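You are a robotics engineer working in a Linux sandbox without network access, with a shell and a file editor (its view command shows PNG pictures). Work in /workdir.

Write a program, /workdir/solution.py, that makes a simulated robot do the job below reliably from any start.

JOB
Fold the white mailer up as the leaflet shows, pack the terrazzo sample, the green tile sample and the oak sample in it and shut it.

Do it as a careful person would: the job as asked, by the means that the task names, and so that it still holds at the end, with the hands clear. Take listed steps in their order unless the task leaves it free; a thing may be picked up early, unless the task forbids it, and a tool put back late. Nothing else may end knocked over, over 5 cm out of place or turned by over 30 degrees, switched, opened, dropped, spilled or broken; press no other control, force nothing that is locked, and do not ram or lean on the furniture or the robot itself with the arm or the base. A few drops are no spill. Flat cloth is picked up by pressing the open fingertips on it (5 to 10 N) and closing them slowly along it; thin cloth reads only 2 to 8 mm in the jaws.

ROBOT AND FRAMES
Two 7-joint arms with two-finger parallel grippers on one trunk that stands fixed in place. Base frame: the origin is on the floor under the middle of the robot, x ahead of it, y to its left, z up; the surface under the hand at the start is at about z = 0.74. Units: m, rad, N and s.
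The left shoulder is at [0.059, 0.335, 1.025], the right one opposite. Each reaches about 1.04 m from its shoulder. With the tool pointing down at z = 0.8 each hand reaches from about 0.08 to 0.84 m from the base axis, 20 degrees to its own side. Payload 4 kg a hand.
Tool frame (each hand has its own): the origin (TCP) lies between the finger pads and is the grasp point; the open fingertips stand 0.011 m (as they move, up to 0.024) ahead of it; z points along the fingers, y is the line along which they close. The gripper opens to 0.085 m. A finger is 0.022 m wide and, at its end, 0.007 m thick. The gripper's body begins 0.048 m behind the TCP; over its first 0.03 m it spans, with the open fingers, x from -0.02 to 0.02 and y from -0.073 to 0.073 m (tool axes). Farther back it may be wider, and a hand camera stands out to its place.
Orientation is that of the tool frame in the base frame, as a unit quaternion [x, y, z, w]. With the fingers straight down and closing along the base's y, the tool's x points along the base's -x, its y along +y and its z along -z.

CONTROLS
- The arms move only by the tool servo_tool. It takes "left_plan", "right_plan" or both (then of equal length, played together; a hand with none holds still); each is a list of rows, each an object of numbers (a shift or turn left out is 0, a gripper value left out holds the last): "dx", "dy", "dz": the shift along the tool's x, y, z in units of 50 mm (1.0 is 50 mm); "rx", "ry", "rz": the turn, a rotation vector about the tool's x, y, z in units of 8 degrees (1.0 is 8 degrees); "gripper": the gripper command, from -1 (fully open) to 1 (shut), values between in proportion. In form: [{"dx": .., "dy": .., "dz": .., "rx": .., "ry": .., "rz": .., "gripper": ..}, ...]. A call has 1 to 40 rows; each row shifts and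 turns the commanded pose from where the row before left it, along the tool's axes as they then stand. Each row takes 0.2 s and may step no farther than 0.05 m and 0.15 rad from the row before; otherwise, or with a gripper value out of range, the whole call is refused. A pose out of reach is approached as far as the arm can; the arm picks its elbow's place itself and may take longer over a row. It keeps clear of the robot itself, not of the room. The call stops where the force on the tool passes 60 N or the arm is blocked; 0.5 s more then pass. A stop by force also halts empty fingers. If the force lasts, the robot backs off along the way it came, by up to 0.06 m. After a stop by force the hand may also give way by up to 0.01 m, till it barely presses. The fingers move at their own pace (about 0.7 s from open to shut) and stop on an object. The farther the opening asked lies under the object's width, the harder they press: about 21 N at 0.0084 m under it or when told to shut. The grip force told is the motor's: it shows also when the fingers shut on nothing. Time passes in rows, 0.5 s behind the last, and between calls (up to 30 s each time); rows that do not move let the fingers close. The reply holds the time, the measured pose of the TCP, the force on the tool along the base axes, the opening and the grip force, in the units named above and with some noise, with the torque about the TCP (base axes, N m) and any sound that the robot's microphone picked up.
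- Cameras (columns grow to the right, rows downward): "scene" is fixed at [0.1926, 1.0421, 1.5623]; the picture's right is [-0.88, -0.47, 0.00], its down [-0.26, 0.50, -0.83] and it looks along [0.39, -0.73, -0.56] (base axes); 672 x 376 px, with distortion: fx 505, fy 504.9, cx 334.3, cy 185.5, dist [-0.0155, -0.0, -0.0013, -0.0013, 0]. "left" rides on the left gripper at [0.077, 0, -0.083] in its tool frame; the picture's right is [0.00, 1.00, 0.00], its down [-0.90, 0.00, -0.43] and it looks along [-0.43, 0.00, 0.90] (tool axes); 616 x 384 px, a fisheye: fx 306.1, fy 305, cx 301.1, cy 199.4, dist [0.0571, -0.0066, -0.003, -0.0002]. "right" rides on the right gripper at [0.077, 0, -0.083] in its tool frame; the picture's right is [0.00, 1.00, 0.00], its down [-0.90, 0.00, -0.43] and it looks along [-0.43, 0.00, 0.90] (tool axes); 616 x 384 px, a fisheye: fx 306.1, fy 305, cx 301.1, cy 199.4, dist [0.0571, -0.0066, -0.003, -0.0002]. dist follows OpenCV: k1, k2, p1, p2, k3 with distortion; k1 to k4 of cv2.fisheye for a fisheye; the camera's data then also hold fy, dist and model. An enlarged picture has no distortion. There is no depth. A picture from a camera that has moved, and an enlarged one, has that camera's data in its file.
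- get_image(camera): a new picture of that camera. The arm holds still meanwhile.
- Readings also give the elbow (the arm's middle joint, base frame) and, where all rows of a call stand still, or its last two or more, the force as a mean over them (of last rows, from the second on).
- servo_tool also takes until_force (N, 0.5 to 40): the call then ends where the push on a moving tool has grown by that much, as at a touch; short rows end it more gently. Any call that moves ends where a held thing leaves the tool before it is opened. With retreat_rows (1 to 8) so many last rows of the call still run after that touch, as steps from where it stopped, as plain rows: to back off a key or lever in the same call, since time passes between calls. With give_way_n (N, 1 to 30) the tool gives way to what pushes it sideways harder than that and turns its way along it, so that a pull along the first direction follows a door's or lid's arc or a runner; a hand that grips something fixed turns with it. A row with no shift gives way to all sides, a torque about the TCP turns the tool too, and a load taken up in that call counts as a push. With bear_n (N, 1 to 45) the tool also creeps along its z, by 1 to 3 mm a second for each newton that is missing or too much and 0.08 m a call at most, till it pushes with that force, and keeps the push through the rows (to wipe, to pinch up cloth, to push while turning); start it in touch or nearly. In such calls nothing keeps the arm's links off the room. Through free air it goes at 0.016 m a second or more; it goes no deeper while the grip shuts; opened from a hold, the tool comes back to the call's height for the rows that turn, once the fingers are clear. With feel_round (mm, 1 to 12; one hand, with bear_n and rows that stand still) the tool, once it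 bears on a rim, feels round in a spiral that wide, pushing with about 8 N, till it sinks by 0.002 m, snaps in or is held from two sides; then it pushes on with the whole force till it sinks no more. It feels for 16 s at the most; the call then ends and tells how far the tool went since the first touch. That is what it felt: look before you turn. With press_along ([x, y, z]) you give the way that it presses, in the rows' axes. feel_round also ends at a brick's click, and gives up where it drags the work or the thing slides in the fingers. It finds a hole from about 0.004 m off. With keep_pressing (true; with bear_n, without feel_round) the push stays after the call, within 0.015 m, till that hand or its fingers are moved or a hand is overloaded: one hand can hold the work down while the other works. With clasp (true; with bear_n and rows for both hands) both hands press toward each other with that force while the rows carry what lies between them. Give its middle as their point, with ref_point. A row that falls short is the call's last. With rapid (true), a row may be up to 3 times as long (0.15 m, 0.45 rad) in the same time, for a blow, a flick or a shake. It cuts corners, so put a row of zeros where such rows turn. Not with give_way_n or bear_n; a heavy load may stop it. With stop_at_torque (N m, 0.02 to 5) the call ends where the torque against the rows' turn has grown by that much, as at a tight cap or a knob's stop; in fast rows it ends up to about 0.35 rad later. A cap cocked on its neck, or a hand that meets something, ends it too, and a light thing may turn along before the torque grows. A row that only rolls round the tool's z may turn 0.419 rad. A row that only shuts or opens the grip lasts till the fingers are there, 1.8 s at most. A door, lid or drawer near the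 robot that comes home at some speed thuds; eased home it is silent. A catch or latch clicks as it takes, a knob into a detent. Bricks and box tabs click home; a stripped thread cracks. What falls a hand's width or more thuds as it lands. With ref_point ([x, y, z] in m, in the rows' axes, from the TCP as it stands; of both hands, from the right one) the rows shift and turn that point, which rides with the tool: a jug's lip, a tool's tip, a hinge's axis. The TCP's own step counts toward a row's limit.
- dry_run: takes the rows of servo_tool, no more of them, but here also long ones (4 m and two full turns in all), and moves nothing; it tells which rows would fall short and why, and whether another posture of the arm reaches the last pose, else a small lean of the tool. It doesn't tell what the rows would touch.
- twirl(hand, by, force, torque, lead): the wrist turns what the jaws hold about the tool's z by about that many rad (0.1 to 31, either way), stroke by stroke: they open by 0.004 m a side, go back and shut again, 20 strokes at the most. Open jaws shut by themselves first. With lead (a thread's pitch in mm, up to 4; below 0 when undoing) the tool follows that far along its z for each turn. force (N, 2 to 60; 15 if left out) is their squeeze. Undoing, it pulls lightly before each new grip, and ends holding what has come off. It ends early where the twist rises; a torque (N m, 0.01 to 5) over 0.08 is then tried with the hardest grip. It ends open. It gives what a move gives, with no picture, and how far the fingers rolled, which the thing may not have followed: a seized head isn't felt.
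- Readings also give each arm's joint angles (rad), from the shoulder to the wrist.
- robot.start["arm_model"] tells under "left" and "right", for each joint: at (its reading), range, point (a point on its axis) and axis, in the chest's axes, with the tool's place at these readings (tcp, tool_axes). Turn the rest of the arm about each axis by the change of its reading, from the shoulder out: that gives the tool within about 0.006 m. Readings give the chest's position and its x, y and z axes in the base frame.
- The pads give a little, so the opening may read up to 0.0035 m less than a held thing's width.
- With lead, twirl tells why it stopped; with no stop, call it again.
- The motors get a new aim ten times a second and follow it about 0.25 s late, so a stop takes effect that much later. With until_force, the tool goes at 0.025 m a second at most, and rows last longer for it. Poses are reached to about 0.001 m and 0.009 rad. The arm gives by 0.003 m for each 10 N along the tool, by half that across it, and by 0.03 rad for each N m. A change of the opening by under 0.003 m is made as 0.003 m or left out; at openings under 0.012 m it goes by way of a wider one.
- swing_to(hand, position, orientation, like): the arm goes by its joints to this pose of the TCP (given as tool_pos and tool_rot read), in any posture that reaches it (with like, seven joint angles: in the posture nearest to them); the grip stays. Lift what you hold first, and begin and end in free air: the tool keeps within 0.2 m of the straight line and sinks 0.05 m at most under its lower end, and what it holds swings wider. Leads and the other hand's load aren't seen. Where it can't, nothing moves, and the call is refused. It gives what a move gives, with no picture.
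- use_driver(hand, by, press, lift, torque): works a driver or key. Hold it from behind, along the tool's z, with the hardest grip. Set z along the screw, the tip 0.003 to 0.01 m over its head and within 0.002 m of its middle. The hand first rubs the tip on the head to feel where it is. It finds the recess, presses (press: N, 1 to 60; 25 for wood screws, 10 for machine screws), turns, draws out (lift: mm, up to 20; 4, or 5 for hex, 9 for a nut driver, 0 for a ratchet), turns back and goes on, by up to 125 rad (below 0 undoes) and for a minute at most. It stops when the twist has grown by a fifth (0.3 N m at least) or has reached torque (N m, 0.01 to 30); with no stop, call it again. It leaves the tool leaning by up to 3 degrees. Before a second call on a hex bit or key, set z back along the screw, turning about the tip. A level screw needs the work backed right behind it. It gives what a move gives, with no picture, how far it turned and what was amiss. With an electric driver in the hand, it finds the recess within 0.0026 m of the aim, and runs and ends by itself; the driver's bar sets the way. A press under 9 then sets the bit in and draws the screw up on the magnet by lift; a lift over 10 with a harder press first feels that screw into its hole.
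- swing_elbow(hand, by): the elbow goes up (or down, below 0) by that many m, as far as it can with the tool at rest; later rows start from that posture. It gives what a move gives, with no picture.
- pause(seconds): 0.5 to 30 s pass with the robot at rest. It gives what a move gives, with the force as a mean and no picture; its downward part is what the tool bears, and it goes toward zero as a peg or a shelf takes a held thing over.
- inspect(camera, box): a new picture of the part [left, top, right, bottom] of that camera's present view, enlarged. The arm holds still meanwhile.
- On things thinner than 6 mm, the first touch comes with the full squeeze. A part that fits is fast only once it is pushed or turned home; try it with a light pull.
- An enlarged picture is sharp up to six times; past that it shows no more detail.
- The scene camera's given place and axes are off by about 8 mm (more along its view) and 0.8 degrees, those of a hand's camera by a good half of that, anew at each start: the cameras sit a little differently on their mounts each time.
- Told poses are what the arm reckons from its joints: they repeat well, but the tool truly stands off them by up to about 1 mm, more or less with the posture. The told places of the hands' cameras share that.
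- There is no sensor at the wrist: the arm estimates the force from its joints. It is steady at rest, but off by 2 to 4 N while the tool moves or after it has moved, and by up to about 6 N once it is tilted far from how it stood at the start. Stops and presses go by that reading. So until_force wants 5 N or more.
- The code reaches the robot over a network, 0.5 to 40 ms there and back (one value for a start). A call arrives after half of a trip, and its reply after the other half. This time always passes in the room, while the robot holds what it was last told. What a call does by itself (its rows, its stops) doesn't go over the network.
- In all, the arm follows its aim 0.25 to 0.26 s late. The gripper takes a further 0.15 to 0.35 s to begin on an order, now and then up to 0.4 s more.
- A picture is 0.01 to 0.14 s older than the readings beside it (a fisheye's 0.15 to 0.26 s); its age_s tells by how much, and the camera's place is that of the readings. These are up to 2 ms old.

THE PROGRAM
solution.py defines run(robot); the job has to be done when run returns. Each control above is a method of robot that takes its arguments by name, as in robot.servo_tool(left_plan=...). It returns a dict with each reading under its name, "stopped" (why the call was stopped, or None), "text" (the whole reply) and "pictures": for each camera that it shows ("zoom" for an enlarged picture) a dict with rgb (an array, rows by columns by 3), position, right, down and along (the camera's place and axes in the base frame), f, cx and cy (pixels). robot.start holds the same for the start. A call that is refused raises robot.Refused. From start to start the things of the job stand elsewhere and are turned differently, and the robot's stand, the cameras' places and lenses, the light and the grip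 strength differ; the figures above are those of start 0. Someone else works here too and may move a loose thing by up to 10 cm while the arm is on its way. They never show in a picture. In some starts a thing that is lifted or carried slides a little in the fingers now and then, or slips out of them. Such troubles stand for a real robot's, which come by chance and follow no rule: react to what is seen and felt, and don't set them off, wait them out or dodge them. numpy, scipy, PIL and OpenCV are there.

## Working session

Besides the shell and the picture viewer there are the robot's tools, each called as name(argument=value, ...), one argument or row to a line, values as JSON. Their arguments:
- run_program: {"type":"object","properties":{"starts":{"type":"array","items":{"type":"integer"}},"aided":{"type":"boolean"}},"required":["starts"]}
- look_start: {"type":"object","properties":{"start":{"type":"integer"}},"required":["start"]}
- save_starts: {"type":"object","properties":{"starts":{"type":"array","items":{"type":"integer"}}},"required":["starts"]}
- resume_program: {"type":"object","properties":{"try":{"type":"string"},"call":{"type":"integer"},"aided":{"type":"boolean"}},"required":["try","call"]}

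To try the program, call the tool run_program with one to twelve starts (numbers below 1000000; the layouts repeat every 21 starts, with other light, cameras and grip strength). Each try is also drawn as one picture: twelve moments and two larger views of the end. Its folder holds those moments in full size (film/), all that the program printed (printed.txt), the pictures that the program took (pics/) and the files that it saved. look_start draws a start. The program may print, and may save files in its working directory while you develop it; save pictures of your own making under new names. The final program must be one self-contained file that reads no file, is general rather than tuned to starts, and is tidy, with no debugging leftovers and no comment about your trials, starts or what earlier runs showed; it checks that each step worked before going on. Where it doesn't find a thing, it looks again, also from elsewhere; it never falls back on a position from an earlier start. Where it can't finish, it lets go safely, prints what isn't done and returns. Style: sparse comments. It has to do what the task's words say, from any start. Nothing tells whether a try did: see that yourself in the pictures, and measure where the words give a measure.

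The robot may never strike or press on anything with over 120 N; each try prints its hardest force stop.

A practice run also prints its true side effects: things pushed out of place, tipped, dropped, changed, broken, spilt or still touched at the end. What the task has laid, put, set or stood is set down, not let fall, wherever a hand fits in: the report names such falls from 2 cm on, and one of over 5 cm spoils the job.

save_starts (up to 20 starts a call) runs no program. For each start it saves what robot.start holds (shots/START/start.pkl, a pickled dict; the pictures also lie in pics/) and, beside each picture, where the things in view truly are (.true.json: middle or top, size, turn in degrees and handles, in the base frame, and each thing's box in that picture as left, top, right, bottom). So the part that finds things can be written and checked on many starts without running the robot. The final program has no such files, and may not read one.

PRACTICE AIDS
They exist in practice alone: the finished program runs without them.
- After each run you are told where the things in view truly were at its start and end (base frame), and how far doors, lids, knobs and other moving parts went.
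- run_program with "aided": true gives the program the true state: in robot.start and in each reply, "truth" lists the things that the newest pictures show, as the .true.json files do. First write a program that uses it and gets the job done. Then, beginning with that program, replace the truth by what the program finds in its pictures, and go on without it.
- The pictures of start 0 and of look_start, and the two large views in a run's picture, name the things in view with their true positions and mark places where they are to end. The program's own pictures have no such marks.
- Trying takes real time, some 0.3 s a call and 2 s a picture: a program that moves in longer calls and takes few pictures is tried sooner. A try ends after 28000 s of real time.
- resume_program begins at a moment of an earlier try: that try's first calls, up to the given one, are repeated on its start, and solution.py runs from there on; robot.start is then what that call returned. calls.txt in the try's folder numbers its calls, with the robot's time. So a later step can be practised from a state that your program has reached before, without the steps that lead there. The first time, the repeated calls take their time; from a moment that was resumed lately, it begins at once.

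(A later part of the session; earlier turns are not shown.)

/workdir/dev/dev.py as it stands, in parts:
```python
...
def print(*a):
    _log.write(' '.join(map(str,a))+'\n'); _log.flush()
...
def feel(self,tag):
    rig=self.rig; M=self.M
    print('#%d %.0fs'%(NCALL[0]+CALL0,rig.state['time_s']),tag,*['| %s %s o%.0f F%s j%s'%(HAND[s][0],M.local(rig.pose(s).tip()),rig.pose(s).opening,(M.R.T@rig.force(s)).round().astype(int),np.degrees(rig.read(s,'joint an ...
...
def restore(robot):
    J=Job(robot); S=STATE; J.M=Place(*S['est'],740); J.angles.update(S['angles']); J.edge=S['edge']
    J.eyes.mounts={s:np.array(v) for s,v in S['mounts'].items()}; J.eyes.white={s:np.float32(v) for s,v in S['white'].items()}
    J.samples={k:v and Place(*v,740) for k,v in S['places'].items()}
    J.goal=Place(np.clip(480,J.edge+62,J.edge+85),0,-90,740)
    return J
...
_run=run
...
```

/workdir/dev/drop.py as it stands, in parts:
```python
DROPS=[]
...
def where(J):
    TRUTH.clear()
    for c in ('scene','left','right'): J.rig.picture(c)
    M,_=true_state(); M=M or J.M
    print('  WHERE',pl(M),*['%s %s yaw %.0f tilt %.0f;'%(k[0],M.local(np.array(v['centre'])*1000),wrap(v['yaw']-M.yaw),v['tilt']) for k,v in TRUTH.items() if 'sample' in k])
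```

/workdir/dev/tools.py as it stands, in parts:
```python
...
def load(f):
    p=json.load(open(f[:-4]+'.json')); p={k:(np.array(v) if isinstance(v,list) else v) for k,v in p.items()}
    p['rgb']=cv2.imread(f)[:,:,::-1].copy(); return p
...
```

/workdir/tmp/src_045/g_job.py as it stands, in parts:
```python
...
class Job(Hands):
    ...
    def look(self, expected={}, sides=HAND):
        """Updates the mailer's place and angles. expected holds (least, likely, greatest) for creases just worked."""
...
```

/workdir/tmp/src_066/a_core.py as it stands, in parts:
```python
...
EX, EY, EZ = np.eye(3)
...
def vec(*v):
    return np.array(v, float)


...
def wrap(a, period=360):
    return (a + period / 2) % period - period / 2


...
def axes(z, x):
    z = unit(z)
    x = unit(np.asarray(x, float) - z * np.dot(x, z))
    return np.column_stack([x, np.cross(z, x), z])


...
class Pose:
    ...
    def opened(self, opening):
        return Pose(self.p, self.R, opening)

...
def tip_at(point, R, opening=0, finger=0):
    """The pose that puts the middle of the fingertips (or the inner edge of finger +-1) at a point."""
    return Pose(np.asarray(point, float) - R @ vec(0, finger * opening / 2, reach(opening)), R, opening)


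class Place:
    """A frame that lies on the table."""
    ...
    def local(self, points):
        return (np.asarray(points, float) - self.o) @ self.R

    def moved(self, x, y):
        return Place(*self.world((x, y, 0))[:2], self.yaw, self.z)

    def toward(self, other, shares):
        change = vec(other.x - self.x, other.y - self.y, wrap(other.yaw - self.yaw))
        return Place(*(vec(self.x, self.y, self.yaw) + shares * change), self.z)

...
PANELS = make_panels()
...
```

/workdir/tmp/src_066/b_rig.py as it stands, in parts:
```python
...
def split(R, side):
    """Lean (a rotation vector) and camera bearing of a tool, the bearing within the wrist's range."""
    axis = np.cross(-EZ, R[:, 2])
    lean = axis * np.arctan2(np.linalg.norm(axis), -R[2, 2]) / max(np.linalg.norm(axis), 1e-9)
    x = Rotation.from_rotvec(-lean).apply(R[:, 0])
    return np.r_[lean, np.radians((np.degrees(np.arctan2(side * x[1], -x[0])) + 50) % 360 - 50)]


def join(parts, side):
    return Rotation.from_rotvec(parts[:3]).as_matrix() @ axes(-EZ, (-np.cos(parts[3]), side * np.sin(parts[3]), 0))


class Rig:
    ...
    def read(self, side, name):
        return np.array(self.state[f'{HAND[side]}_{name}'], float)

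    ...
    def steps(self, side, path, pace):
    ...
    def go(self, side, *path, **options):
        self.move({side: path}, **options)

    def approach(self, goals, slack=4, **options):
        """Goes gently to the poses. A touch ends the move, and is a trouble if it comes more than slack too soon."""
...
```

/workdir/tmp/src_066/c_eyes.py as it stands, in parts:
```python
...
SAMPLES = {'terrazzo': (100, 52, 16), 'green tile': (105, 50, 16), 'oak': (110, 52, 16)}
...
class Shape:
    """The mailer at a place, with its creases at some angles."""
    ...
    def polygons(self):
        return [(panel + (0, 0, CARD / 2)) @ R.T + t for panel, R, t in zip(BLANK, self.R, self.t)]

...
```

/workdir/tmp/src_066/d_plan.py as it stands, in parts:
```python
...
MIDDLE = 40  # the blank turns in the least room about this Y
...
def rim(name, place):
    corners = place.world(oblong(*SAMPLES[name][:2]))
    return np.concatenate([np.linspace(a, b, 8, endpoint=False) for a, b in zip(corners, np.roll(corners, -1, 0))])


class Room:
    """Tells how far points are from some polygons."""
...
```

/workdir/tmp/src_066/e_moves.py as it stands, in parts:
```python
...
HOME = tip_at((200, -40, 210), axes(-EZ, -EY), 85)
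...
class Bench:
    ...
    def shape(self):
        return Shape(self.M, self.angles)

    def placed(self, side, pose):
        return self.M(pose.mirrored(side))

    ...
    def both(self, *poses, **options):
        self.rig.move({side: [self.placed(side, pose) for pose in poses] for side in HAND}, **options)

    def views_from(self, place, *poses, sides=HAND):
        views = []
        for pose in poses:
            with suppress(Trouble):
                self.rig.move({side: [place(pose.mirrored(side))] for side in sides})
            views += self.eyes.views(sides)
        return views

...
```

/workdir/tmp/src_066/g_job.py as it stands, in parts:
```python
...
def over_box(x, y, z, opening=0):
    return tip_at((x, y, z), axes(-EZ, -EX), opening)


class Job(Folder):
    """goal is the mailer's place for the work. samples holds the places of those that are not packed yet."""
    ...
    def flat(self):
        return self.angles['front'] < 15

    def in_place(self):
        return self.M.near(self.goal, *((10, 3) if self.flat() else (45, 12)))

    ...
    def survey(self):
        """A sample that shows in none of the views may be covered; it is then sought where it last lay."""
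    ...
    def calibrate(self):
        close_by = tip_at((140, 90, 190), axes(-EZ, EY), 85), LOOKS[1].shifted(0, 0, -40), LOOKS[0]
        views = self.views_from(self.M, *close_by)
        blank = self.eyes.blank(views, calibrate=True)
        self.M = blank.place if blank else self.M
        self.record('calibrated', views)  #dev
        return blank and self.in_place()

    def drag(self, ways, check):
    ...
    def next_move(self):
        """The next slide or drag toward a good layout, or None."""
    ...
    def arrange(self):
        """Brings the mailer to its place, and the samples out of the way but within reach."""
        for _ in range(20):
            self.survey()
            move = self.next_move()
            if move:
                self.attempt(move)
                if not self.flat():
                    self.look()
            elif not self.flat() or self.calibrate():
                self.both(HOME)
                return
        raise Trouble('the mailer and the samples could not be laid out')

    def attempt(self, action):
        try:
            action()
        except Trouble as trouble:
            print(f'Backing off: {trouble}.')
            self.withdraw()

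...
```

```bash
cd /workdir; cut -c1-260 runs/067_start57/log.txt | head -40; tail -3 runs/067_start57/log.txt | cut -c1-400
```

```text
== find the blank
#10 16s FIRST None err None  | true: 
== make room
   sample terrazzo 0.98 724.0 -304.0 0.0
   sample green tile 0.91 644.0 -444.0 21.0
   sample oak 0.88 720.0 284.0 121.5
#14 18s SURVEY (588.3 -59.4 -86.1) err None  | true: 
#17 30s pressed | r [100.9  34.3   2.1] o0 F[ 1 -2 16] j[ 11  53 -24] | l [-99.7  43.    3.1] o0 F[-1 -1 10] j[ 11  59 -34]
#20 31s CONFIRM 0.77 75 0.8 (588.3 -59.4 -86.1) err None  | true: 
#21 36s dragged | r [ 40.9 -48.2   2.2] o0 F[ 5  5 12] j[ 11  44 -34] | l [-159.2  -27.     3.1] o0 F[ 1  2 10] j[ 14  45 -36]
   sample terrazzo 0.94 724.0 -304.0 0.0
   sample green tile 0.9 644.0 -444.0 21.0
   sample oak 0.9 720.0 284.0 121.5
#26 44s SURVEY (512.4 -4.9 -90.0) err None  | true: 
#38 60s CALIBRATED (512.8 -4.8 -90.1) err None  | true: 
   mounts {1: array([ 1.2,  2. , -0. ,  0.2,  0.1,  0.1]), -1: array([0.5, 0.4, 2.3, 0.1, 0. , 0. ])} edge 442.0
   sample terrazzo 0.96 724.0 -304.0 0.0
   sample green tile 0.92 644.0 -444.0 19.5
   sample oak 0.89 720.0 284.0 121.5
#42 63s SURVEY (512.2 -4.9 -90.0) err None  | true: 
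#54 78s CALIBRATED (512.8 -5.0 -90.1) err None  | true: 
   mounts {1: array([ 1. ,  2.2, -0. ,  0.2,  0.1,  0.1]), -1: array([ 0.7,  0.3,  2.5,  0.1, -0. ,  0. ])} edge 442.0
   sample terrazzo 0.96 724.0 -304.0 0.0
   sample green tile 0.92 644.0 -444.0 19.5
   sample oak 0.89 720.0 284.0 121.5
#58 82s SURVEY (512.2 -5.0 -90.0) err None  | true: 
#70 99s CALIBRATED (512.8 -4.9 -90.1) err None  | true: 
   mounts {1: array([ 1.3,  2.2, -0. ,  0.2,  0.1,  0.1]), -1: array([ 0.8,  0.3,  2.4,  0.1, -0. ,  0. ])} edge 442.0
   sample terrazzo 0.95 724.0 -304.0 0.0
   sample green tile 0.91 640.0 -444.0 21.0
   sample oak 0.89 720.0 284.0 121.5
#74 103s SURVEY (512.2 -4.8 -90.1) err None  | true: 
#86 119s CALIBRATED (512.9 -4.9 -90.1) err None  | true: 
   mounts {1: array([ 1.1,  2.6, -0. ,  0.2,  0.1,  0.2]), -1: array([0.4, 0.3, 2.5, 0.1, 0. , 0.1])} edge 442.0
   sample terrazzo 0.95 724.0 -304.0 0.0
   sample green tile 0.92 640.0 -444.0 21.0
   sample oak 0.87 720.0 284.0 121.5
#90 122s SURVEY (512.4 -4.9 -90.1) err None  | true: 
#102 138s CALIBRATED (512.9 -4.8 -90.1) err None  | true: 
   mounts {1: array([ 1.2,  2.3, -0. ,  0.2,  0. ,  0.1]), -1: array([0.6, 0.3, 2.4, 0.1, 0. , 0. ])} edge 442.0
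#326 422s CALIBRATED (512.9 -4.9 -90.1) err None  | true: 
   mounts {1: array([ 1.1,  2.1, -0.1,  0.2,  0.1,  0.1]), -1: array([0.6, 0.4, 2.5, 0.1, 0. , 0. ])} edge 442.0
Stopped: the mailer and the samples could not be laid out. Not done: make room, raise the front wall, raise the back wall, fold the right ears in, fold the left ears in, raise the right wall, latch the right wall, lay the lid back, raise the left wall, latch the left wall, pack the terrazzo sample, pack the green tile sample, pack the oak sample, fold the wings in, shut the lid
```

```bash
cd /workdir; dev/s 067 | sed -E "s/!! call [0-9]+ \['heard: click'\];//g; s/drag ([a-z ]+) \[[^]]*\] \[[^]]*\]/drag \1/g; s/find blank; make room;//; s/raise front wall; raise back wall;/|/; s/fold right ears in; fold left ears in; raise right wall;/|/; s/pack [a-z ]+ sample;//g; s/err None.*lid/lid/; s/fe=.*//" | cut -c1-600
```

```text
### /workdir/runs/067_start50
 drag green tile; drag oak; drag terrazzo; | 108; 108; | curled; latch right wall; o8.5 F32 g3; lay lid back; raise left wall; curled; latch left wall; o8.5 F32 g3;  stack 18.6;  stack 34.6;  stack 50.6; fold wings in; shut lid; The mailer is folded, packed and shut.; 
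#500 1162s LOOK 0.67 (517.6 -4.6 -86.5) lid=90 tuck=69 
### /workdir/runs/067_start51
 drag green tile; Backing off: fingertips felt nothing.; drag green tile; drag terrazzo; | 108; | curled; latch right wall; o8.5 F32 g3; lay lid back; raise left wall; curled; latch left wall; o8.5 F32 g23; o8.5 F40 g24;  o8.5 F47 g24;  stack 18.6;  stack 34.8;  stack 34.7; NOT DONE 0; stack 50.6; fold wings in; shut lid; The mailer is folded, packed and shut.; 
#540 1220s LOOK 0.67 (491.4 -0.6 -89.4) lid=89 tuck=85 
### /workdir/runs/067_start52
 drag oak; drag terrazzo; drag green tile; | 108; 108; | curled; latch right wall; o8.5 F32 g5; lay lid back; raise left wall; curled; latch left wall;  o8.5 F32 g5;  stack 19.0;  stack 35.2;  stack 51.2; fold wings in; shut lid; The mailer is folded, packed and shut.; 
#512 1183s LOOK 0.62 (516.2 -8.2 -86.5) lid=90 tuck=85 
### /workdir/runs/067_start53
 drag terrazzo; drag terrazzo; drag green tile; | 108; | curled; latch right wall; o8.5 F32 g3; lay lid back; raise left wall; curled; latch left wall; o8.5 F32 g3;  stack 19.2;  Backing off: fingers missed green tile sample.; stack 19.5; NOT DONE 0; stack 35.2;  stack 51.1; fold wings in; shut lid; The mailer is folded, packed and shut.; 
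#531 1201s LOOK 0.68 (521.6 -5.7 -87.1) lid=89 tuck=72 
### /workdir/runs/067_start54
 drag oak; drag green tile; | 108; | curled; latch right wall; o8.5 F32 g17;  o8.5 F40 g17; lay lid back; raise left wall; curled; latch left wall;  o8.5 F32 g10;  stack 18.8;  stack 35.0;  stack 50.7; fold wings in; shut lid; The mailer is folded, packed and shut.; 
#489 1143s LOOK 0.68 (497.7 -9.4 -88.8) lid=89 tuck=61 
### /workdir/runs/067_start55
 drag green tile; drag terrazzo; | 108; | curled; latch right wall;  o8.5 F32 g5; lay lid back; raise left wall; curled; latch left wall;  o8.5 F32 g7;  stack 18.9;  stack 34.9;  stack 51.0; fold wings in; shut lid; The mailer is folded, packed and shut.; 
#490 1122s LOOK 0.65 (492.8 -6.5 -86.1) lid=91 tuck=69 
### /workdir/runs/067_start56
 drag green tile; drag oak; | 108; 108; | curled; latch right wall; o8.5 F32 g4; lay lid back; raise left wall; curled; latch left wall; o8.5 F32 g4;  stack 18.8;  stack 35.0;  stack 50.9; fold wings in; shut lid; The mailer is folded, packed and shut.; 
#504 1172s LOOK 0.62 (506.0 -11.7 -86.8) lid=90 tuck=80 
### /workdir/runs/067_start57
 Stopped: mailer and samples could not be laid out. Not done: make room, raise front wall, raise back wall, fold th; 
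### /workdir/runs/067_start58
 drag oak; drag terrazzo; | 108; 108; | curled; latch right wall; o8.5 F32 g3; lay lid back; raise left wall; curled; latch left wall;  o8.5 F32 g9;  stack 18.7;  stack 34.7;  stack 50.6; fold wings in; shut lid; The mailer is folded, packed and shut.; 
#514 1193s LOOK 0.64 (508.2 -5.4 -85.7) lid=90 tuck=59 
### /workdir/runs/067_start59
 drag green tile; drag terrazzo; | 108; 108; | curled; latch right wall; o8.5 F32 g5; lay lid back; raise left wall; curled; latch left wall;  o8.5 F32 g13;  stack 18.5;  stack 19.0; NOT DONE 0; stack 34.6;  stack 50.6; fold wings in; shut lid; The mailer is folded, packed and shut.; 
#582 1316s LOOK 0.57 (492.3 -3.0 -90.1) lid=90 tuck=64 
### /workdir/runs/067_start60
 drag oak; drag green tile; | 108; | curled; latch right wall; o8.5 F32 g5; lay lid back; raise left wall; curled; latch left wall; o8.5 F32 g22;  o8.5 F40 g22;  Backing off: fingers missed terrazzo sample.; stack 2.8; NOT DONE 0; stack 18.6;  stack 34.5;  stack 50.6; fold wings in; shut lid; The mailer is folded, packed and shut.; 
#521 1201s LOOK 0.66 (491.4 -11.2 -88.5) lid=89 tuck=85 
### /workdir/runs/067_start61
 drag terrazzo; | 108; | curled; latch right wall;  o8.5 F32 g6; lay lid back; raise left wall; curled; latch left wall;  o8.5 F32 g12;  stack 18.4;  !! call 371 servo_tool stopped in row 13 (right hand): force on tool passed its limit at 60 N (the readings are from af; stack 34.5; Backing off: a move was cut short (stopped in row 13 (right hand): force on tool passed its limit at 60 N (the readings ar; stack 34.3;  Backing off: fingers missed oak sample.; stack 35.4; NOT DONE 0; stack 50.1; fold wings in; shut lid; The mailer is folded, packed and shut.; 
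#539 1209s LOOK 0.69 (475.5 3.6 -93.4) lid=92 tuck=69 
```

```bash
cd /workdir; grep -A42 "pack the green" runs/067_start61/log.txt | cut -c1-250; sed -n '365,373p' runs/067_start61/calls.txt | cut -c1-200
```

```text
== pack the green tile sample
   sample green tile 0.89 620.0 -256.0 90.0
   sample oak 0.9 592.0 392.0 69.0
#359 787s SURVEY (472.1 8.7 -92.5) err None f=89 b=87 lid=-15 tuck=-2 fe=90/90 be=90/90 o=90/90 t=92/92 i=88/88 w=2/1 | true: 
   sample green tile 0.94 620.0 -252.0 90.0
#363 794s HOVER (472.1 8.7 -92.5) err None f=89 b=87 lid=-15 tuck=-2 fe=90/90 be=90/90 o=90/90 t=92/92 i=88/88 w=2/1 | true: 
grip 50.8 33.2
#369 804s CONFIRM 0.64 81 0.2 (472.1 8.7 -92.5) err None f=89 b=87 lid=-15 tuck=-2 fe=90/90 be=90/90 o=90/90 t=92/92 i=88/88 w=2/1 | true: 
   !! call 371 servo_tool stopped in row 13 (right hand): the force on the tool passed its limit at 60 N (the readings are from after the stop); the commanded pose is now the measured one []
slip at -3.233639015064101 39.199999999999996
#383 832s LOOK 0.62 (473.9 8.9 -92.9) err None f=89 b=87 lid=-17 tuck=-2 fe=90/90 be=90/90 o=90/90 t=92/92 i=88/88 w=2/1 | true: 
#387 843s regrip | r [60.2 -2.  45.5] o41 F[0 0 1] j[23 47 33] | l [-199.2  -41.   210.1] o85 F[0 0 0] j[ 33  69 132]
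   !! call 392 servo_tool stopped in row 12 (right hand): the force on the tool changed by as much as was asked; the commanded pose now lies on the row's line, as far along as the tool got []
#392 855s stack 34.5 | r [ 0.7 -3.6 34.5] o0 F[-1  0  2] j[ 41  56 107] | l [-199.3  -41.1  210.1] o85 F[0 1 0] j[ 33  69 132]
Backing off: a move was cut short (stopped in row 13 (right hand): the force on the tool passed its limit at 60 N (the readings are from after the stop); the commanded pose is now the measured one).
#409 876s LOOK 0.64 (473.8 9.1 -92.9) err None f=89 b=88 lid=-17 tuck=-2 fe=90/90 be=90/90 o=90/90 t=92/92 i=88/88 w=2/1 | true: 
   !! call 412 servo_tool stopped in row 13 (right hand): the force on the tool changed by as much as was asked; the commanded pose now lies on the row's line, as far along as the tool got []
#412 884s stack 34.3 | r [ 0.6 -4.2 34.3] o0 F[1 0 2] j[ 41  57 107] | l [-201.2  -38.8  209.8] o85 F[1 0 0] j[ 32  68 134]
== pack the oak sample
   sample oak 0.89 592.0 392.0 69.0
#417 890s SURVEY (473.8 9.1 -92.9) err None f=89 b=88 lid=-17 tuck=-2 fe=90/90 be=90/90 o=90/90 t=92/92 i=88/88 w=2/1 | true: 
   sample oak 0.91 588.0 388.0 69.0
#421 897s HOVER (473.8 9.1 -92.9) err None f=89 b=88 lid=-17 tuck=-2 fe=90/90 be=90/90 o=90/90 t=92/92 i=88/88 w=2/1 | true: 
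grip 42.7 0.1
Backing off: the fingers missed the oak sample.
#440 926s LOOK 0.61 (473.5 9.0 -92.9) err None f=90 b=87 lid=-17 tuck=-2 fe=90/90 be=90/90 o=90/90 t=92/92 i=88/88 w=2/1 | true: 
#443 933s stack 35.4 | r [ 1.1 -4.9 35.4] o0 F[0 1 0] j[ 41  57 107] | l [-199.8  -39.7  210. ] o85 F[0 0 0] j[ 31  68 135]
NOT DONE 0
   sample oak 0.89 680.0 376.0 72.0
#448 939s SURVEY (473.5 9.0 -92.9) err None f=90 b=87 lid=-17 tuck=-2 fe=90/90 be=90/90 o=90/90 t=92/92 i=88/88 w=2/1 | true: 
   sample oak 0.9 680.0 376.0 72.0
#452 946s HOVER (473.5 9.0 -92.9) err None f=90 b=87 lid=-17 tuck=-2 fe=90/90 be=90/90 o=90/90 t=92/92 i=88/88 w=2/1 | true: 
grip 52.2 32.2
#458 956s CONFIRM 0.59 81 1.0 (473.5 9.0 -92.9) err None f=90 b=87 lid=-17 tuck=-2 fe=90/90 be=90/90 o=90/90 t=92/92 i=88/88 w=2/1 | true: 
#460 962s down | r [200.6 -40.6 211. ] o85 F[-1  1  0] j[ 25  65 130] | l [-0.1 -2.9 41.5] o52 F[ 0 -1  0] j[28 50 33]
#471 976s LOOK 0.61 (474.1 8.9 -92.9) err None f=89 b=88 lid=-17 tuck=-2 fe=90/90 be=90/90 o=90/90 t=92/92 i=88/88 w=2/1 | true: 
   !! call 474 servo_tool stopped in row 9 (right hand): the force on the tool changed by as much as was asked; the commanded pose now lies on the row's line, as far along as the tool got []
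#474 984s stack 50.1 | r [-0.2 -3.8 50.1] o0 F[0 0 1] j[ 41  59 107] | l [-199.6  -40.2  210.5] o85 F[1 1 0] j[ 31  68 135]
== fold the wings in
#479 999s wings | r [ 80.3  22.5 134.6] o3 F[-1  2 -2] j[  4  52 -42] | l [-79.4  21.7 134.3] o3 F[0 2 1] j[  7  51 -37]
#480 1007s lowered | r [ 81.7 -14.5  87.7] o3 F[-2  0  1] j[ 109   89 -167] | l [-81.8 -15.5  86.9] o3 F[1 2 3] j[-34 -39 -33]
   find 0.35 89 0.35 89 0.35 89
#500 1062s LOOK 0.35 (476.6 8.3 -92.8) err None f=90 b=90 lid=35 tuck=-2 fe=90/90 be=90/90 o=90/90 t=92/92 i=88/88 w=87/88 | true: 
365 797.6 s servo_tool
366 800.0 s servo_tool
367 803.5 s servo_tool
368 804.5 s pause
369 804.5 s get_image
370 808.7 s servo_tool
371 812.2 s servo_tool
372 814.3 s servo_tool
373 815.8 s servo_tool
```

```bash
cd /workdir; cat > dev/x3.py <<'P'
def main(robot):
    J=restore(robot); print(robot.start['text'][:900]); J.feel('start')
    def show():
        for k in robot.get_image(camera='right').get('truth') or []:
            if 'green' in k['name']: print('   ',J.M.local(np.array(k['centre'])*1000),k['yaw'],k['tilt'])
    show()
    def at(z): return J.placed(1,over_box(0,-4,z,50).opened(41))
    J.rig.aim[1]=J.rig.aim[1].opened(41)
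    try: J.rig.approach({1:at(26)},slack=10,carrying=True)
    except Trouble as t: print(t)
    print(J.rig.state['text'][:900]); J.feel('after'); show()
P
dev/b x3.py 370 067_start61
```

```text
(no output)
```

resume_program(
  try="067_start61",
  call=370,
  aided=true,
)

```text
start 61: the program ran to its end; ended at 812 s after 3 calls; force stops 0; side effects: sm brick is still touched; picture: runs/068_start61/film.png
truly, at the start (base frame, m): white mailer middle [0.571, 0.101, 0.741], turned -123.0 degrees; terrazzo sample middle [0.824, -0.232, 0.748], turned -70.0 degrees; white mailer inside top [0.574, 0.099, 0.743], turned -123.0 degrees; green tile sample middle [0.622, -0.254, 0.748], turned -88.0 degrees; oak sample middle [0.591, 0.39, 0.748], turned 69.0 degrees; white mailer left front ear middle [0.56, 0.242, 0.741], turned to -0.0 degrees (shut 90.0, open 0.0); white mailer front wall middle [0.499, 0.148, 0.741], turned to 0.0 degrees (shut 90.0, open 0.0); white mailer left outer wall middle [0.64, 0.209, 0.741], turned to -0.0 degrees (shut 90.0, open 0.0); white mailer left wall top middle [0.66, 0.241, 0.741], turned to -0.0 degrees (shut 90.0, open 0.0); white mailer right front ear middle [0.439, 0.052, 0.741], turned to -0.0 degrees (shut 90.0, open 0.0); white mailer left inner wall middle [0.68, 0.272, 0.741], turned to -0.0 degrees (shut 90.0, open 0.0); white mailer right inner wall middle [0.461, -0.069, 0.741], turned to -0.0 degrees (shut 90.0, open 0.0); white mailer right wall top middle [0.481, -0.038, 0.741], turned to -0.0 degrees (shut 90.0, open 0.0); white mailer left back ear middle [0.703, 0.151, 0.741], turned to 0.0 degrees (shut 90.0, open 0.0); white mailer back wall middle [0.643, 0.055, 0.741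], turned to -0.0 degrees (shut 90.0, open 0.0); white mailer right outer wall middle [0.501, -0.006, 0.741], turned to -0.0 degrees (shut 90.0, open 0.0)
truly, at the end (base frame, m): white mailer middle [0.473, 0.009, 0.741], turned -92.0 degrees; terrazzo sample middle [0.467, 0.007, 0.751], turned -95.0 degrees; white mailer inside top [0.477, 0.009, 0.743], turned -92.0 degrees; green tile sample middle [0.477, 0.008, 0.767], turned -94.0 degrees; oak sample middle [0.591, 0.39, 0.748], turned 69.0 degrees; white mailer front wall middle [0.421, 0.011, 0.776], turned to 89.1 degrees (shut 90.0, open 0.0); white mailer back wall middle [0.525, 0.007, 0.776], turned to 89.1 degrees (shut 90.0, open 0.0); white mailer left inner wall middle [0.477, 0.095, 0.777], turned to 88.8 degrees (shut 90.0, open 0.0); white mailer left wall top middle [0.477, 0.099, 0.81], turned to 90.7 degrees (shut 90.0, open 0.0); white mailer left outer wall middle [0.477, 0.102, 0.776], turned to 89.6 degrees (shut 90.0, open 0.0); white mailer left front ear middle [0.448, 0.1, 0.775], turned to 89.4 degrees (shut 90.0, open 0.0); white mailer right inner wall middle [0.47, -0.078, 0.777], turned to 88.5 degrees (shut 90.0, open 0.0); white mailer lid middle [0.542, 0.006, 0.858], turned to -17.2 degrees (shut 90.0, open 0.0); white mailer left back ear middle [0.506, 0.098, 0.775], turned to 89.4 degrees (shut 90.0, open 0.0); white mailer right wall top middle [0.47, -0.081, 0.81], turned to 90.9 degrees (shut 90.0, open 0.0); white mailer right outer wall middle [0.47, -0.085, 0.776], turned to 89.6 degrees (shut 90.0, open 0.0)
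truly, parts that move: white mailer left front ear turns from 90 (shut) to 0 (open) degrees: -0 at the start, -27.9 to 146.9 on the way, 89.4 at the end; white mailer front wall turns from 90 (shut) to 0 (open) degrees: 0 at the start, 0 to 147.1 on the way, 89.1 at the end; white mailer left outer wall turns from 90 (shut) to 0 (open) degrees: -0 at the start, -1.9 to 90.4 on the way, 89.6 at the end; white mailer left wall top turns from 90 (shut) to 0 (open) degrees: -0 at the start, -0.5 to 90.7 on the way, 90.7 at the end; white mailer right front ear turns from 90 (shut) to 0 (open) degrees: -0 at the start, -27.9 to 146.5 on the way, 89.4 at the end; white mailer left inner wall turns from 90 (shut) to 0 (open) degrees: -0 at the start, -0 to 126.4 on the way, 88.8 at the end; white mailer right inner wall turns from 90 (shut) to 0 (open) degrees: -0 at the start, -0 to 124.5 on the way, 88.5 at the end; white mailer right wall top turns from 90 (shut) to 0 (open) degrees: -0 at the start, -0.4 to 91 on the way, 90.9 at the end
```

```bash
cd /workdir; cut -c1-330 runs/068_start61/log.txt | grep -v '^left\|joint\|elbow\|^chest'; ls runs/068_start61/pics
```

```text
time_s: 808.7
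right_tool_pos: [0.4682, 0.0088, 0.8509]
right_tool_rot: [0.723, 0.691, 0.002, -0.001]
right_wrist_force: [1.1, 0.4, 0.0]
right_torque: [0.05, 0.12, 0.15]
right_opening: 0.05
right_grip_force: 30.6
#370 809s start | r [ 0.  -3.9 90.1] o50 F[0 1 0] j[24 57 29] | l [-200.1  -40.4  210.2] o85 F[0 1 0] j[ 34  70 131]
    [ 2.9 -3.  84. ] -93.0 3
   !! call 371 servo_tool stopped in row 13 (right hand): the held thing left the tool; the commanded pose is now the measured one []
a move was cut short (stopped in row 13 (right hand): the held thing left the tool; the commanded pose is now the measured one)
time_s: 812.3
right_tool_pos: [0.4698, 0.0124, 0.7968]
right_tool_rot: [0.723, 0.691, 0.005, 0.006]
right_wrist_force: [0.0, 1.4, 2.8]
right_torque: [-0.05, 0.02, 0.17]
right_opening: 0.0392
right_grip_force: 0.1
stopped in row 13 (right hand): the held thing left the tool; the commanded pose is now the measured one
#371 812s after | r [-3.5 -2.1 34.3] o39 F[-1  0  3] j[27 50 27] | l [-200.   -40.4  210.2] o85 F[0 0 1] j[ 34  70 131]
    [ 0.5  4.9 27. ] -94.0 0
421_right.json
421_right.png
423_right.json
423_right.png
```

```bash
cd /workdir; python3 - <<'P'
import glob,re,numpy as np
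for d in sorted(glob.glob('runs/06[3567]*')):
    t=open(d+'/log.txt').read().split('== raise the front')[0]
    e=float(re.findall(r'edge ([\d.]+)',t)[0]); gx=np.clip(480,e+62,e+85)
    S=[tuple(map(float,m)) for m in re.findall(r'SURVEY \((\S+) (\S+) (\S+)\)',t)]
    out=[]
    for s in S:
        v=(s[0]-gx,s[1],(s[2]+90+180)%360-180)
        if not out or np.hypot(v[0]-out[-1][0],v[1]-out[-1][1])>1.5 or abs(v[2]-out[-1][2])>1: out.append(v)
    print(d[-2:],e,t.count('CONFIRM'),t.count('CALIBRATED'),len(S),' '.join('(%.0f %.0f %.0f)'%v for v in out))
P
```

```text
36 442.0 1 1 2 (86 -59 4) (9 -5 -0)
37 446.0 2 1 5 (68 -93 26) (12 -22 8) (2 -5 2)
38 398.0 6 1 9 (94 118 -73) (39 49 -73) (31 38 -56) (21 24 -25) (8 11 -10) (5 6 -4) (2 3 -2)
39 398.0 2 1 5 (77 -177 -9) (20 -36 -5) (4 -5 -1)
40 398.0 3 1 5 (90 102 -33) (15 25 -11) (5 9 -4) (2 3 -1)
41 442.0 9 1 13 (160 -44 -139) (82 18 -139) (70 42 -114) (59 47 -88) (43 43 -69) (33 38 -54) (19 23 -23) (8 11 -9) (3 6 -4) (2 4 -2)
40 398.0 3 1 5 (90 102 -33) (16 27 -11) (4 9 -4) (2 5 -2)
42 398.0 10 1 12 (180 38 -167) (91 12 -168) (82 36 -134) (71 44 -110) (56 46 -85) (43 44 -66) (31 36 -52) (20 22 -23) (8 11 -9) (4 5 -4) (2 4 -2)
43 386.0 11 1 14 (219 -112 -164) (96 -5 -165) (80 33 -130) (72 43 -108) (61 46 -84) (40 41 -85) (38 39 -63) (30 34 -48) (21 21 -21) (7 11 -8) (3 5 -3) (2 2 -2)
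44 398.0 2 1 3 (117 -18 -6) (12 0 -2) (4 1 -0)
42 394.0 10 1 12 (181 38 -167) (90 12 -168) (80 34 -133) (68 43 -110) (59 47 -85) (43 43 -67) (33 36 -52) (23 23 -24) (7 10 -8) (3 5 -4) (2 3 -2)
45 434.0 3 1 7 (80 40 -26) (17 16 -9) (6 7 -3) (3 3 -1)
46 402.0 2 1 5 (88 154 -18) (13 24 -6) (3 6 -2)
47 402.0 8 1 12 (97 -105 126) (68 -41 126) (63 -43 104) (52 -45 80) (38 -41 62) (30 -30 30) (10 -14 11) (4 -7 4) (3 -4 2)
48 390.0 2 1 4 (130 77 4) (16 2 1) (3 1 0)
49 398.0 2 1 5 (85 -41 -20) (16 -0 -6) (6 1 -2)
50 442.0 1 1 5 (41 1 8) (9 -2 3)
51 390.0 2 1 6 (74 26 9) (10 1 3) (4 -0 1)
52 438.0 2 1 6 (33 -80 11) (6 -14 3) (3 -6 1)
53 442.0 2 1 6 (93 31 20) (19 -1 7) (7 -1 2)
54 398.0 2 1 5 (70 -84 -24) (14 -6 -7) (4 -1 -2)
55 390.0 2 1 5 (100 -21 13) (16 -7 5) (6 -4 2)
56 438.0 2 1 5 (76 -24 3) (9 -4 1) (2 -2 0)
57 442.0 1 19 20 (84 -59 4) (8 -5 0)
58 438.0 3 1 6 (76 -92 26) (13 -21 9) (5 -9 4) (3 -4 2)
59 394.0 6 1 9 (94 118 -73) (41 51 -73) (34 39 -57) (24 25 -26) (9 12 -10) (4 7 -5) (2 4 -2)
60 394.0 2 1 5 (79 -178 -9) (13 -11 -3) (4 -2 -1)
61 382.0 2 1 4 (103 102 -33) (15 26 -10) (4 8 -3)
```

```bash
cd /workdir; python3 - <<'P'
p='src/g_job.py'; s=open(p).read()
s=s.replace("""        return blank and self.in_place()
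""","""        return blank
""")
s=s.replace("""        for _ in range(20):
            self.survey()
            move = self.next_move()
            if move:
                self.attempt(move)
                if not self.flat():
                    self.look()
            elif not self.flat() or self.calibrate():
                self.both(HOME)
                return
""","""        for _ in range(30):
            self.survey()
            if self.flat() and not self.next_move() and not self.calibrate():
                continue
            move = self.next_move()
            if not move:
                self.both(HOME)
                return
            self.attempt(move)
            if not self.flat():
                self.look()
""")
open(p,'w').write(s)
P
ls dev; grep -l "plan_drag\|next_move" dev/*.py; head -c 600 tmp/poses.json; ls shots/0 shots/0/pics; python3 -c "
import json;d=json.load(open('shots/0/pics/000_scene.true.json'));print(type(d)); print([ (k['name']) for k in (d if isinstance(d,list) else d['things'])])"
```

```text
b
chk.py
common.py
dev.py
drop.py
e1.py
e2.py
e3.py
e4.py
e5.py
e6.py
l
lib0.py
mk.sh
mock.py
mont.py
p
rec.py
s
t1.py
t10.py
t11.py
t12.py
t13.py
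t14.py
t15.py
t16.py
t17.py
t18.py
t19.py
t2.py
t3.py
t4.py
t5.py
t6.py
t7.py
t8.py
t9.py
tools.py
v1.py
v2.py
v3.py
v4.py
x0.py
x1.py
x10.py
x2.py
x3.py
x4.py
x5.py
x6.py
x7.py
x8.py
x9.py
dev/t9.py
{"0": [0.6597984016412523, 0.03908320173427173, 1.7941428087799784], "1": [0.6887401708107034, -0.11137173481911541, 1.8525172234839375], "2": [0.5975565489710192, -0.01737830763545909, -1.681063770821819], "3": [0.576680869208182, 0.040463682994653416, -2.0320722504869], "4": [0.5677772579123428, 0.1536988576664628, -1.877560564924227], "5": [0.5770410973202432, -0.10594986867302636, 0.6312943588317121], "6": [0.6033357488599582, 0.07838591537707315, -1.5068154517493642], "7": [0.5658417238189261, -0.04200047309742005, -1.9101744725671759], "8": [0.5452237777900437, 0.0006656315601026435, -1.shots/0:
pics
start.pkl

shots/0/pics:
000_left.json
000_left.png
000_left.true.json
000_right.json
000_right.png
000_right.true.json
000_scene.json
000_scene.png
000_scene.true.json
<class 'dict'>
['white mailer', 'terrazzo sample', 'white mailer inside', 'green tile sample', 'oak sample', 'white mailer right back ear', 'white mailer right lid wing', 'white mailer right inner wall', 'white mailer right wall top', 'white mailer right outer wall', 'white mailer left lid wing', 'white mailer back wall', 'white mailer lid', 'white mailer right front ear', 'white mailer left back ear', 'white mailer tuck flap']
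```

```bash
cd /workdir; cat dev/t9.py; cat dev/rec.py; python3 - <<'P'
import json,glob,numpy as np
P=json.load(open('tmp/poses.json'))
for i in range(21):
    T={}
    for f in glob.glob('shots/%d/pics/*.true.json'%i):
        for k in json.load(open(f))['things']: T[k['name']]=k
    x,y,a=P[str(i)]
    print(i,'%.0f %.0f %.0f |'%(x*1000,y*1000,np.degrees(a)),*['%.0f %.0f %.0f |'%(T[n]['centre'][0]*1000,T[n]['centre'][1]*1000,T[n]['yaw']) if n in T else '-' for n in ('terrazzo sample','green tile sample','oak sample')])
P
```

```text
from t7 import *
PO=json.load(open('/workdir/tmp/poses.json'))
rng=np.random.default_rng(int(sys.argv[1])); J=float(sys.argv[2])
img=np.full((5*260,5*390,3),255,np.uint8)
for n,T in L.items():
    ox,oy=(n%5)*390+195,(n//5)*260+255
    px=lambda P:np.c_[ox-P[:,1]*.3,oy-(P[:,0]-250)*.3].astype(np.int32)
    M=Place(PO[str(n)][0]*1000,PO[str(n)][1]*1000,np.degrees(PO[str(n)][2]),740)
    edge=435 if n in (3,8,10,11,14,15,16,20) else 388
    B=Place(max(edge+60,min(edge+85,480)),0,-90,740)
    for p in BLANK: cv2.polylines(img,[px(M.world(p))],True,(90,90,90)); cv2.polylines(img,[px(B.world(p))],True,(255,200,200))
    S={k[:-7]:Place(v['centre'][0]*1000+rng.normal()*J,v['centre'][1]*1000+rng.normal()*J,v['yaw'],740) for k,v in T.items() if 'sample' in k}
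    C={'t':(180,180,255),'g':(0,160,0),'o':(0,130,255)}
    for k,P in S.items(): cv2.polylines(img,[px(rim(k,P))],True,C[k[0]])
    out=[]
    for it in range(10):
        there=M.distance(B)<8 and abs(wrap(M.yaw-B.yaw))<3
        if there: sw=[]; names=[k for k in S if not lies_well(k,S,B)]
        else:
            st,sw,names=plan_slide(M,B,S)
            if not names: out.append('slide x%d'%len(st)); M=B; continue
        if not names: break
        sur=(B,[M.world(p) for p in BLANK],sw,edge); k,G=plan_drag(names,S,*sur); P=S[k]; d=G.o-P.o
        rub=[c for c,g in drag_options(k,S,*sur) if g.distance(G)<1][0]-100; S[k]=G
        cv2.polylines(img,[px(np.array([P.o,S[k].o]))],False,(0,0,255)); out.append('%s %s r%.1f'%(k[0],d[:2].round(),(rub-np.linalg.norm(d))/60))
    for k,P in S.items(): cv2.fillPoly(img,[px(rim(k,P))],C[k[0]])
    cv2.putText(img,str(n),(ox-190,oy-10),0,.6,(0,0,0),2)
    print(n,' | '.join(out))
cv2.imwrite('/workdir/tmp/a.png',img)
from chk import *
import json,time
def recs(run):
    f=open(glob.glob('/workdir/runs/%s*/looks.pkl'%run)[0],'rb'); o=[]
    while True:
        try: o.append(pickle.load(f))
        except EOFError: return o
def views(r):
    V=[]
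    for side,meta,png in r['views']:
        v=View(dict(meta,rgb=cv2.imdecode(png,1)),side,r['mounts'][side].copy()); v.balance(r['white'][side]); V.append(v)
    return V
TN={'front wall':'front','back wall':'back','lid':'lid','tuck flap':'tuck'}
for s,h in HAND.items():
    for a,b in (('front ear','front ear'),('back ear','back ear'),('lid wing','wing'),('outer wall','outer'),('wall top','top'),('inner wall','inner')): TN[h+' '+a]=(b,s)
def fresh(r): return {TN[k]:r['true_angles'][TN[k]] for k in r['seen'] if k in TN}
def nm(n): return n if isinstance(n,str) else {'front ear':'fe','back ear':'be'}.get(n[0],n[0][:1])+'RL'[n[1]<0]
def tile(ims,cols,path='/workdir/tmp/a.png'):
    while len(ims)%cols: ims.append(ims[0]*0)
    cv2.imwrite(path,np.vstack([np.hstack(ims[i:i+cols]) for i in range(0,len(ims),cols)])[...,::-1])
def overlay(v,sh,zoom=2):
    im=cv2.resize(np.uint8(v.rgb),None,fx=zoom,fy=zoom,interpolation=cv2.INTER_CUBIC); w,px,st=sh.edges(v)
    if len(w):
        d=steps_across(v,px,st,1.5)[1].max(1)
        for p,k in zip(px,d): cv2.circle(im,tuple(np.round((p+.5)*zoom-.5).astype(int)),1,(0,255,0) if k>.15 else (255,0,0),-1)
    return im
def angs(A): return ' '.join('%s=%.0f'%(nm(k),v) for k,v in A.items() if abs(v)>=2.5)
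0 660 39 103 | 727 -218 -169 | 617 -429 108 | 599 391 33 |
1 689 -111 106 | 622 -355 89 | 822 -390 72 | 826 300 -129 |
2 598 -17 -96 | 745 -250 -16 | 643 -361 -31 | 689 275 137 |
3 577 40 -116 | 769 -220 0 | 825 -393 148 | 848 221 109 |
4 568 154 -108 | 637 -215 -153 | 672 -343 -124 | 576 436 44 |
5 577 -106 36 | 767 -209 -9 | 689 -357 -161 | 596 331 129 |
6 603 78 -86 | 732 -317 46 | 491 -307 61 | 738 282 -71 |
7 566 -42 -109 | 477 -421 93 | 700 -388 -164 | 860 109 -140 |
8 545 1 -82 | 824 -170 51 | 622 -301 170 | 793 312 171 |
9 548 25 -80 | 817 -83 -52 | 689 -208 152 | 757 349 42 |
10 532 -80 -79 | 890 -210 -113 | 891 -328 -16 | 563 313 -173 |
11 596 31 -70 | 762 -148 -70 | 596 -286 -138 | 706 435 -46 |
12 550 -85 -114 | 724 -338 150 | 762 -489 96 | 692 194 -74 |
13 574 -21 -77 | 774 -183 19 | 598 -324 -81 | 712 258 155 |
14 576 -24 -87 | 730 -466 -155 | 785 -243 -121 | 867 277 -56 |
15 589 -58 -86 | 727 -300 0 | 643 -443 20 | 720 284 125 |
16 577 -92 -64 | 842 -259 172 | 686 -385 -25 | 692 175 147 |
17 572 117 -163 | 756 -201 123 | 750 -349 41 | 603 417 113 |
18 558 -177 -99 | 632 -394 -86 | 802 -420 72 | 747 196 -57 |
19 571 101 -123 | 824 -232 -70 | 621 -255 -88 | 591 390 69 |
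20 664 -43 131 | 818 -313 -52 | 578 -337 14 | 751 207 122 |
```

```bash
cd /workdir; head -12 dev/chk.py; cat > dev/t20.py <<'P'
import sys,glob,numpy as np
exec('\n'.join(''.join(l for l in open(f) if not l.rstrip().endswith('#dev')) for f in sorted(glob.glob('/workdir/src/*.py'))))
def layout(rng):
    while True:
        edge=rng.choice([388,435])+rng.uniform(-6,12)
        yaw=rng.uniform(-125,-60) if rng.random()<.65 else rng.uniform(-180,180)
        M=Place(rng.uniform(530,690),rng.uniform(-180,160),yaw,740); P=Shape(M,{}).polygons(); lo=min(p[:,0].min() for p in P)
        if not edge-45<lo<edge+90: continue
        R=Room(P); S={}
        for k,(xs,ys) in zip(SAMPLES,(((470,890),(-470,-80)),((490,890),(-490,-200)),((560,870),(100,440)))):
            for _ in range(50):
                p=Place(rng.uniform(*xs),rng.uniform(*ys),rng.uniform(0,180),740); r=rim(k,p)
                if R(r).min()>3 and r[:,0].min()>edge+5 and all(Room([rim(o,q)])(r).min()>8 for o,q in S.items()): S[k]=p; break
        if len(S)==3: return edge,M,S
class Sim(Job):
    def __init__(s,rng):
        s.edge,s.M,s.samples=layout(rng); s.rng=rng; s.angles=dict.fromkeys(list(PANELS)[1:],0); s.log=[]; s.first=(s.M,dict(s.samples))
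        s.goal=Place(np.clip(480,s.edge+62,s.edge+85),0,-90,740); s.bad=0; s.trail=[]
    def slide(s,stroke):
        a,b=stroke[0].moved(0,MIDDLE),stroke[-1].moved(0,MIDDLE); e=.5 if abs(wrap(a.yaw-b.yaw))>40 else .7
        s.M=a.toward(b,vec(.82,.82,e)).moved(0,-MIDDLE); s.log.append('s')
        R=Room(s.shape().polygons())
        for k,p in s.samples.items():
            if (R(rim(k,p))==0).sum()>2: s.log.append('HIT'+k[0]); s.bad+=1
    def along(s,points,h,side): return points
    def drag(s,ways,check):
        a,b=list(ways.values())[0]; k=[k for k,p in s.samples.items() if np.allclose(p.o,a)][0]; p=s.samples[k]
        g=a+(b-a)*.95+np.r_[s.rng.normal(size=2)*2,0]; s.trail.append((a,g))
        R=Room(s.shape().polygons()+[rim(o,q) for o,q in s.samples.items() if o!=k])
        n=max((R(rim(k,p)+(g-a)*t)==0).sum() for t in np.linspace(0,1,20))
        s.samples[k]=Place(*g[:2],p.yaw+s.rng.normal()*3,740); s.log.append('%s%.0f%s'%(k[0],np.linalg.norm(b-a),'!%d'%n if n>2 else '')); s.bad+=n>2
if __name__=='__main__':
    N=[]
    for seed in range(int(sys.argv[1]),int(sys.argv[2])):
        J=Sim(np.random.default_rng(seed))
        for i in range(30):
            m=J.next_move()
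            if not m: break
            m()
        N.append(i)
        if m or J.bad or i>17: print(seed,'STUCK' if m else '',' '.join(J.log)[:150],flush=True)
    print(np.bincount(N))
P
cd dev; (timeout 550 python3 t20.py 0 150 > ../tmp/o1.txt 2>&1 & timeout 550 python3 t20.py 150 300 > ../tmp/o2.txt 2>&1; wait); cat ../tmp/o1.txt ../tmp/o2.txt
```

```text
# offline clearance + reach checker
import sys, pickle, glob, numpy as np, cv2
src=''.join(open(f).read()+'\n' for f in sorted(glob.glob('/workdir/src/*.py')))
exec(src)
np.set_printoptions(precision=1,suppress=True,linewidth=200)
AM=pickle.load(open('/workdir/shots/0/start.pkl','rb'))['arm_model']
def fk(h,q):
    m=AM[h]; R=np.eye(3); t=vec(0,0,1025); P=[];W=[]
    for a,p,w,x in zip(m['at'],m['point'],m['axis'],q):
        p=vec(*p)*1000; P.append(R@p+t); W.append(R@unit(w)); Q=turn(w,np.degrees(x-a)); t=t+R@(p-Q@p); R=R@Q
    return R@vec(*m['tcp'])*1000+t,R@np.array(m['tool_axes']).T,np.array(P),np.array(W)
def ik(h,pose,q):
[ 0  0  3 32 48 44  2  2  3  4  6  5  1]
[ 0  0  4 32 54 33  4  0  2  9  5  6  1]
```

```bash
cd /workdir; grep -h -B1 "^slip at" runs/05[45]*/log.txt runs/06[3567]*/log.txt | grep -v '^--' | sed -E 's/; the commanded.*//; s/ +!! //' | paste - - | cut -c1-170; echo; grep -c "left the tool" runs/05[345]*/log.txt runs/06[3567]*/log.txt | grep -v ':0' | sed 's|runs/||; s|/log.txt||' | tr '\n' ' '
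```

```text
call 344 servo_tool stopped in row 6 (right hand): the held thing left the tool	slip at 289.6043685487333 43.3
call 469 servo_tool stopped in row 13 (left hand): the held thing left the tool	slip at 300.62593489189277 43.3
call 456 servo_tool stopped in row 14 (right hand): the held thing left the tool	slip at 331.3037365039698 41.300000000000004
call 425 servo_tool stopped in row 10 (left hand): the held thing left the tool	slip at 323.6217297033645 41.2
call 436 servo_tool stopped in row 6 (right hand): the held thing left the tool	slip at 402.92815221489695 41.099999999999994
call 371 servo_tool stopped in row 13 (right hand): the force on the tool passed its limit at 60 N (the readings are from after the stop)	slip at -3.233639015064101 39.19

053_start5:1 053_start6:3 053_start7:3 054_start21:8 054_start22:3 054_start23:3 054_start24:7 054_start25:3 055_start29:10 055_start30:7 055_start31:4 055_start32:3 055_start33:3 055_start34:3 055_start35:5 063_start36:2 063_start37:8 063_start38:4 063_start39:3 063_start40:2 063_start41:4 065_start40:9 065_start42:3 065_start43:11 065_start44:5 066_start42:3 066_start45:3 066_start46:2 066_start47:5 066_start48:4 066_start49:3 067_start50:4 067_start51:7 067_start52:4 067_start53:5 067_start54:2 067_start55:4 067_start56:5 067_start58:3 067_start59:5 067_start60:3 067_start61:4 
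```

```bash
cd /workdir; cat dev/drop.py; grep -E "^==|SURVEY|LOOK" runs/067_start55/log.txt | cut -c1-40 | tail -22
```

```text
DROPS=[]
_mv=Rig.move
def mv(self,paths,pace=35,carrying=False,**o):
    J=JOB[0]
    if carrying and DROPS and J and len(paths)==1:
        (side,path),=paths.items()
        if len(path)==2 and abs(J.M.local(path[-1].p)[0])<5 and abs(J.M.local(path[0].p)[0])>200:
            X=DROPS.pop(0)
            if X is not None:
                last=path[-1].shifted(*(side*X*J.M.R@EX))
                _mv(self,{side:[path[0],last]+[last.opened(last.opening+14)]*3+[last.opened(last.opening+14).shifted(*(-side*min(X,28)*J.M.R@EX))]},pace)
                self.aim[side]=self.aim[side].opened(path[0].opening); _mv(self,{side:[self.aim[side]]*4})
                print('DROPPED at',X); raise Trouble('dropped')
    return _mv(self,paths,pace,carrying,**o)
Rig.move=mv; JOB=[None]
def where(J):
    TRUTH.clear()
    for c in ('scene','left','right'): J.rig.picture(c)
    M,_=true_state(); M=M or J.M
    print('  WHERE',pl(M),*['%s %s yaw %.0f tilt %.0f;'%(k[0],M.local(np.array(v['centre'])*1000),wrap(v['yaw']-M.yaw),v['tilt']) for k,v in TRUTH.items() if 'sample' in k])
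#248 582s LOOK 0.62 (478.7 -5.7 -87.3) e
== lay the lid back
#271 629s LOOK 0.71 (477.9 -4.6 -86.7) e
== raise the left wall
#288 662s LOOK 0.64 (477.7 -4.7 -86.7) e
#304 691s LOOK 0.66 (477.9 -4.4 -86.8) e
== latch the left wall
#332 744s LOOK 0.62 (477.8 -1.2 -86.6) e
== pack the terrazzo sample
#337 749s SURVEY (477.8 -1.2 -86.6) err 
#360 789s LOOK 0.60 (480.8 -0.8 -86.5) e
== pack the green tile sample
#368 803s SURVEY (480.8 -0.8 -86.5) err 
#391 839s LOOK 0.60 (485.2 -0.7 -86.2) e
== pack the oak sample
#399 852s SURVEY (485.2 -0.7 -86.2) err 
#422 891s LOOK 0.62 (485.1 -0.8 -86.2) e
== fold the wings in
#451 973s LOOK 0.34 (489.7 -1.0 -86.5) e
== shut the lid
#470 1044s LOOK 0.50 (492.5 -6.1 -86.4) 
#490 1122s LOOK 0.65 (492.8 -6.5 -86.1) 
```

```bash
cd /workdir; (cat dev/drop.py; cat <<'P'
def main(robot):
    J=restore(robot); J.samples.pop('terrazzo',None); J.look(); JOB[0]=J; DROPS[:]=[24,33]
    _sg=Job.stack_grew
    def sg(self,name):
        r=_sg(self,name); J.views_from(J.M,tip_at((60,-10,230),axes((-.1,.1,-1),-EY),85),sides=[1]); where(J); J.go(1,HOME); return r
    Job.stack_grew=sg
    S=list(J.steps()); Job.steps=lambda s:S[[n for n,_ in S].index('pack the green tile sample'):]
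    globals()['Job']=lambda r:J; _run(robot)
P
) > dev/x3.py; dev/b x3.py 360 067_start55
```

```text
(no output)
```

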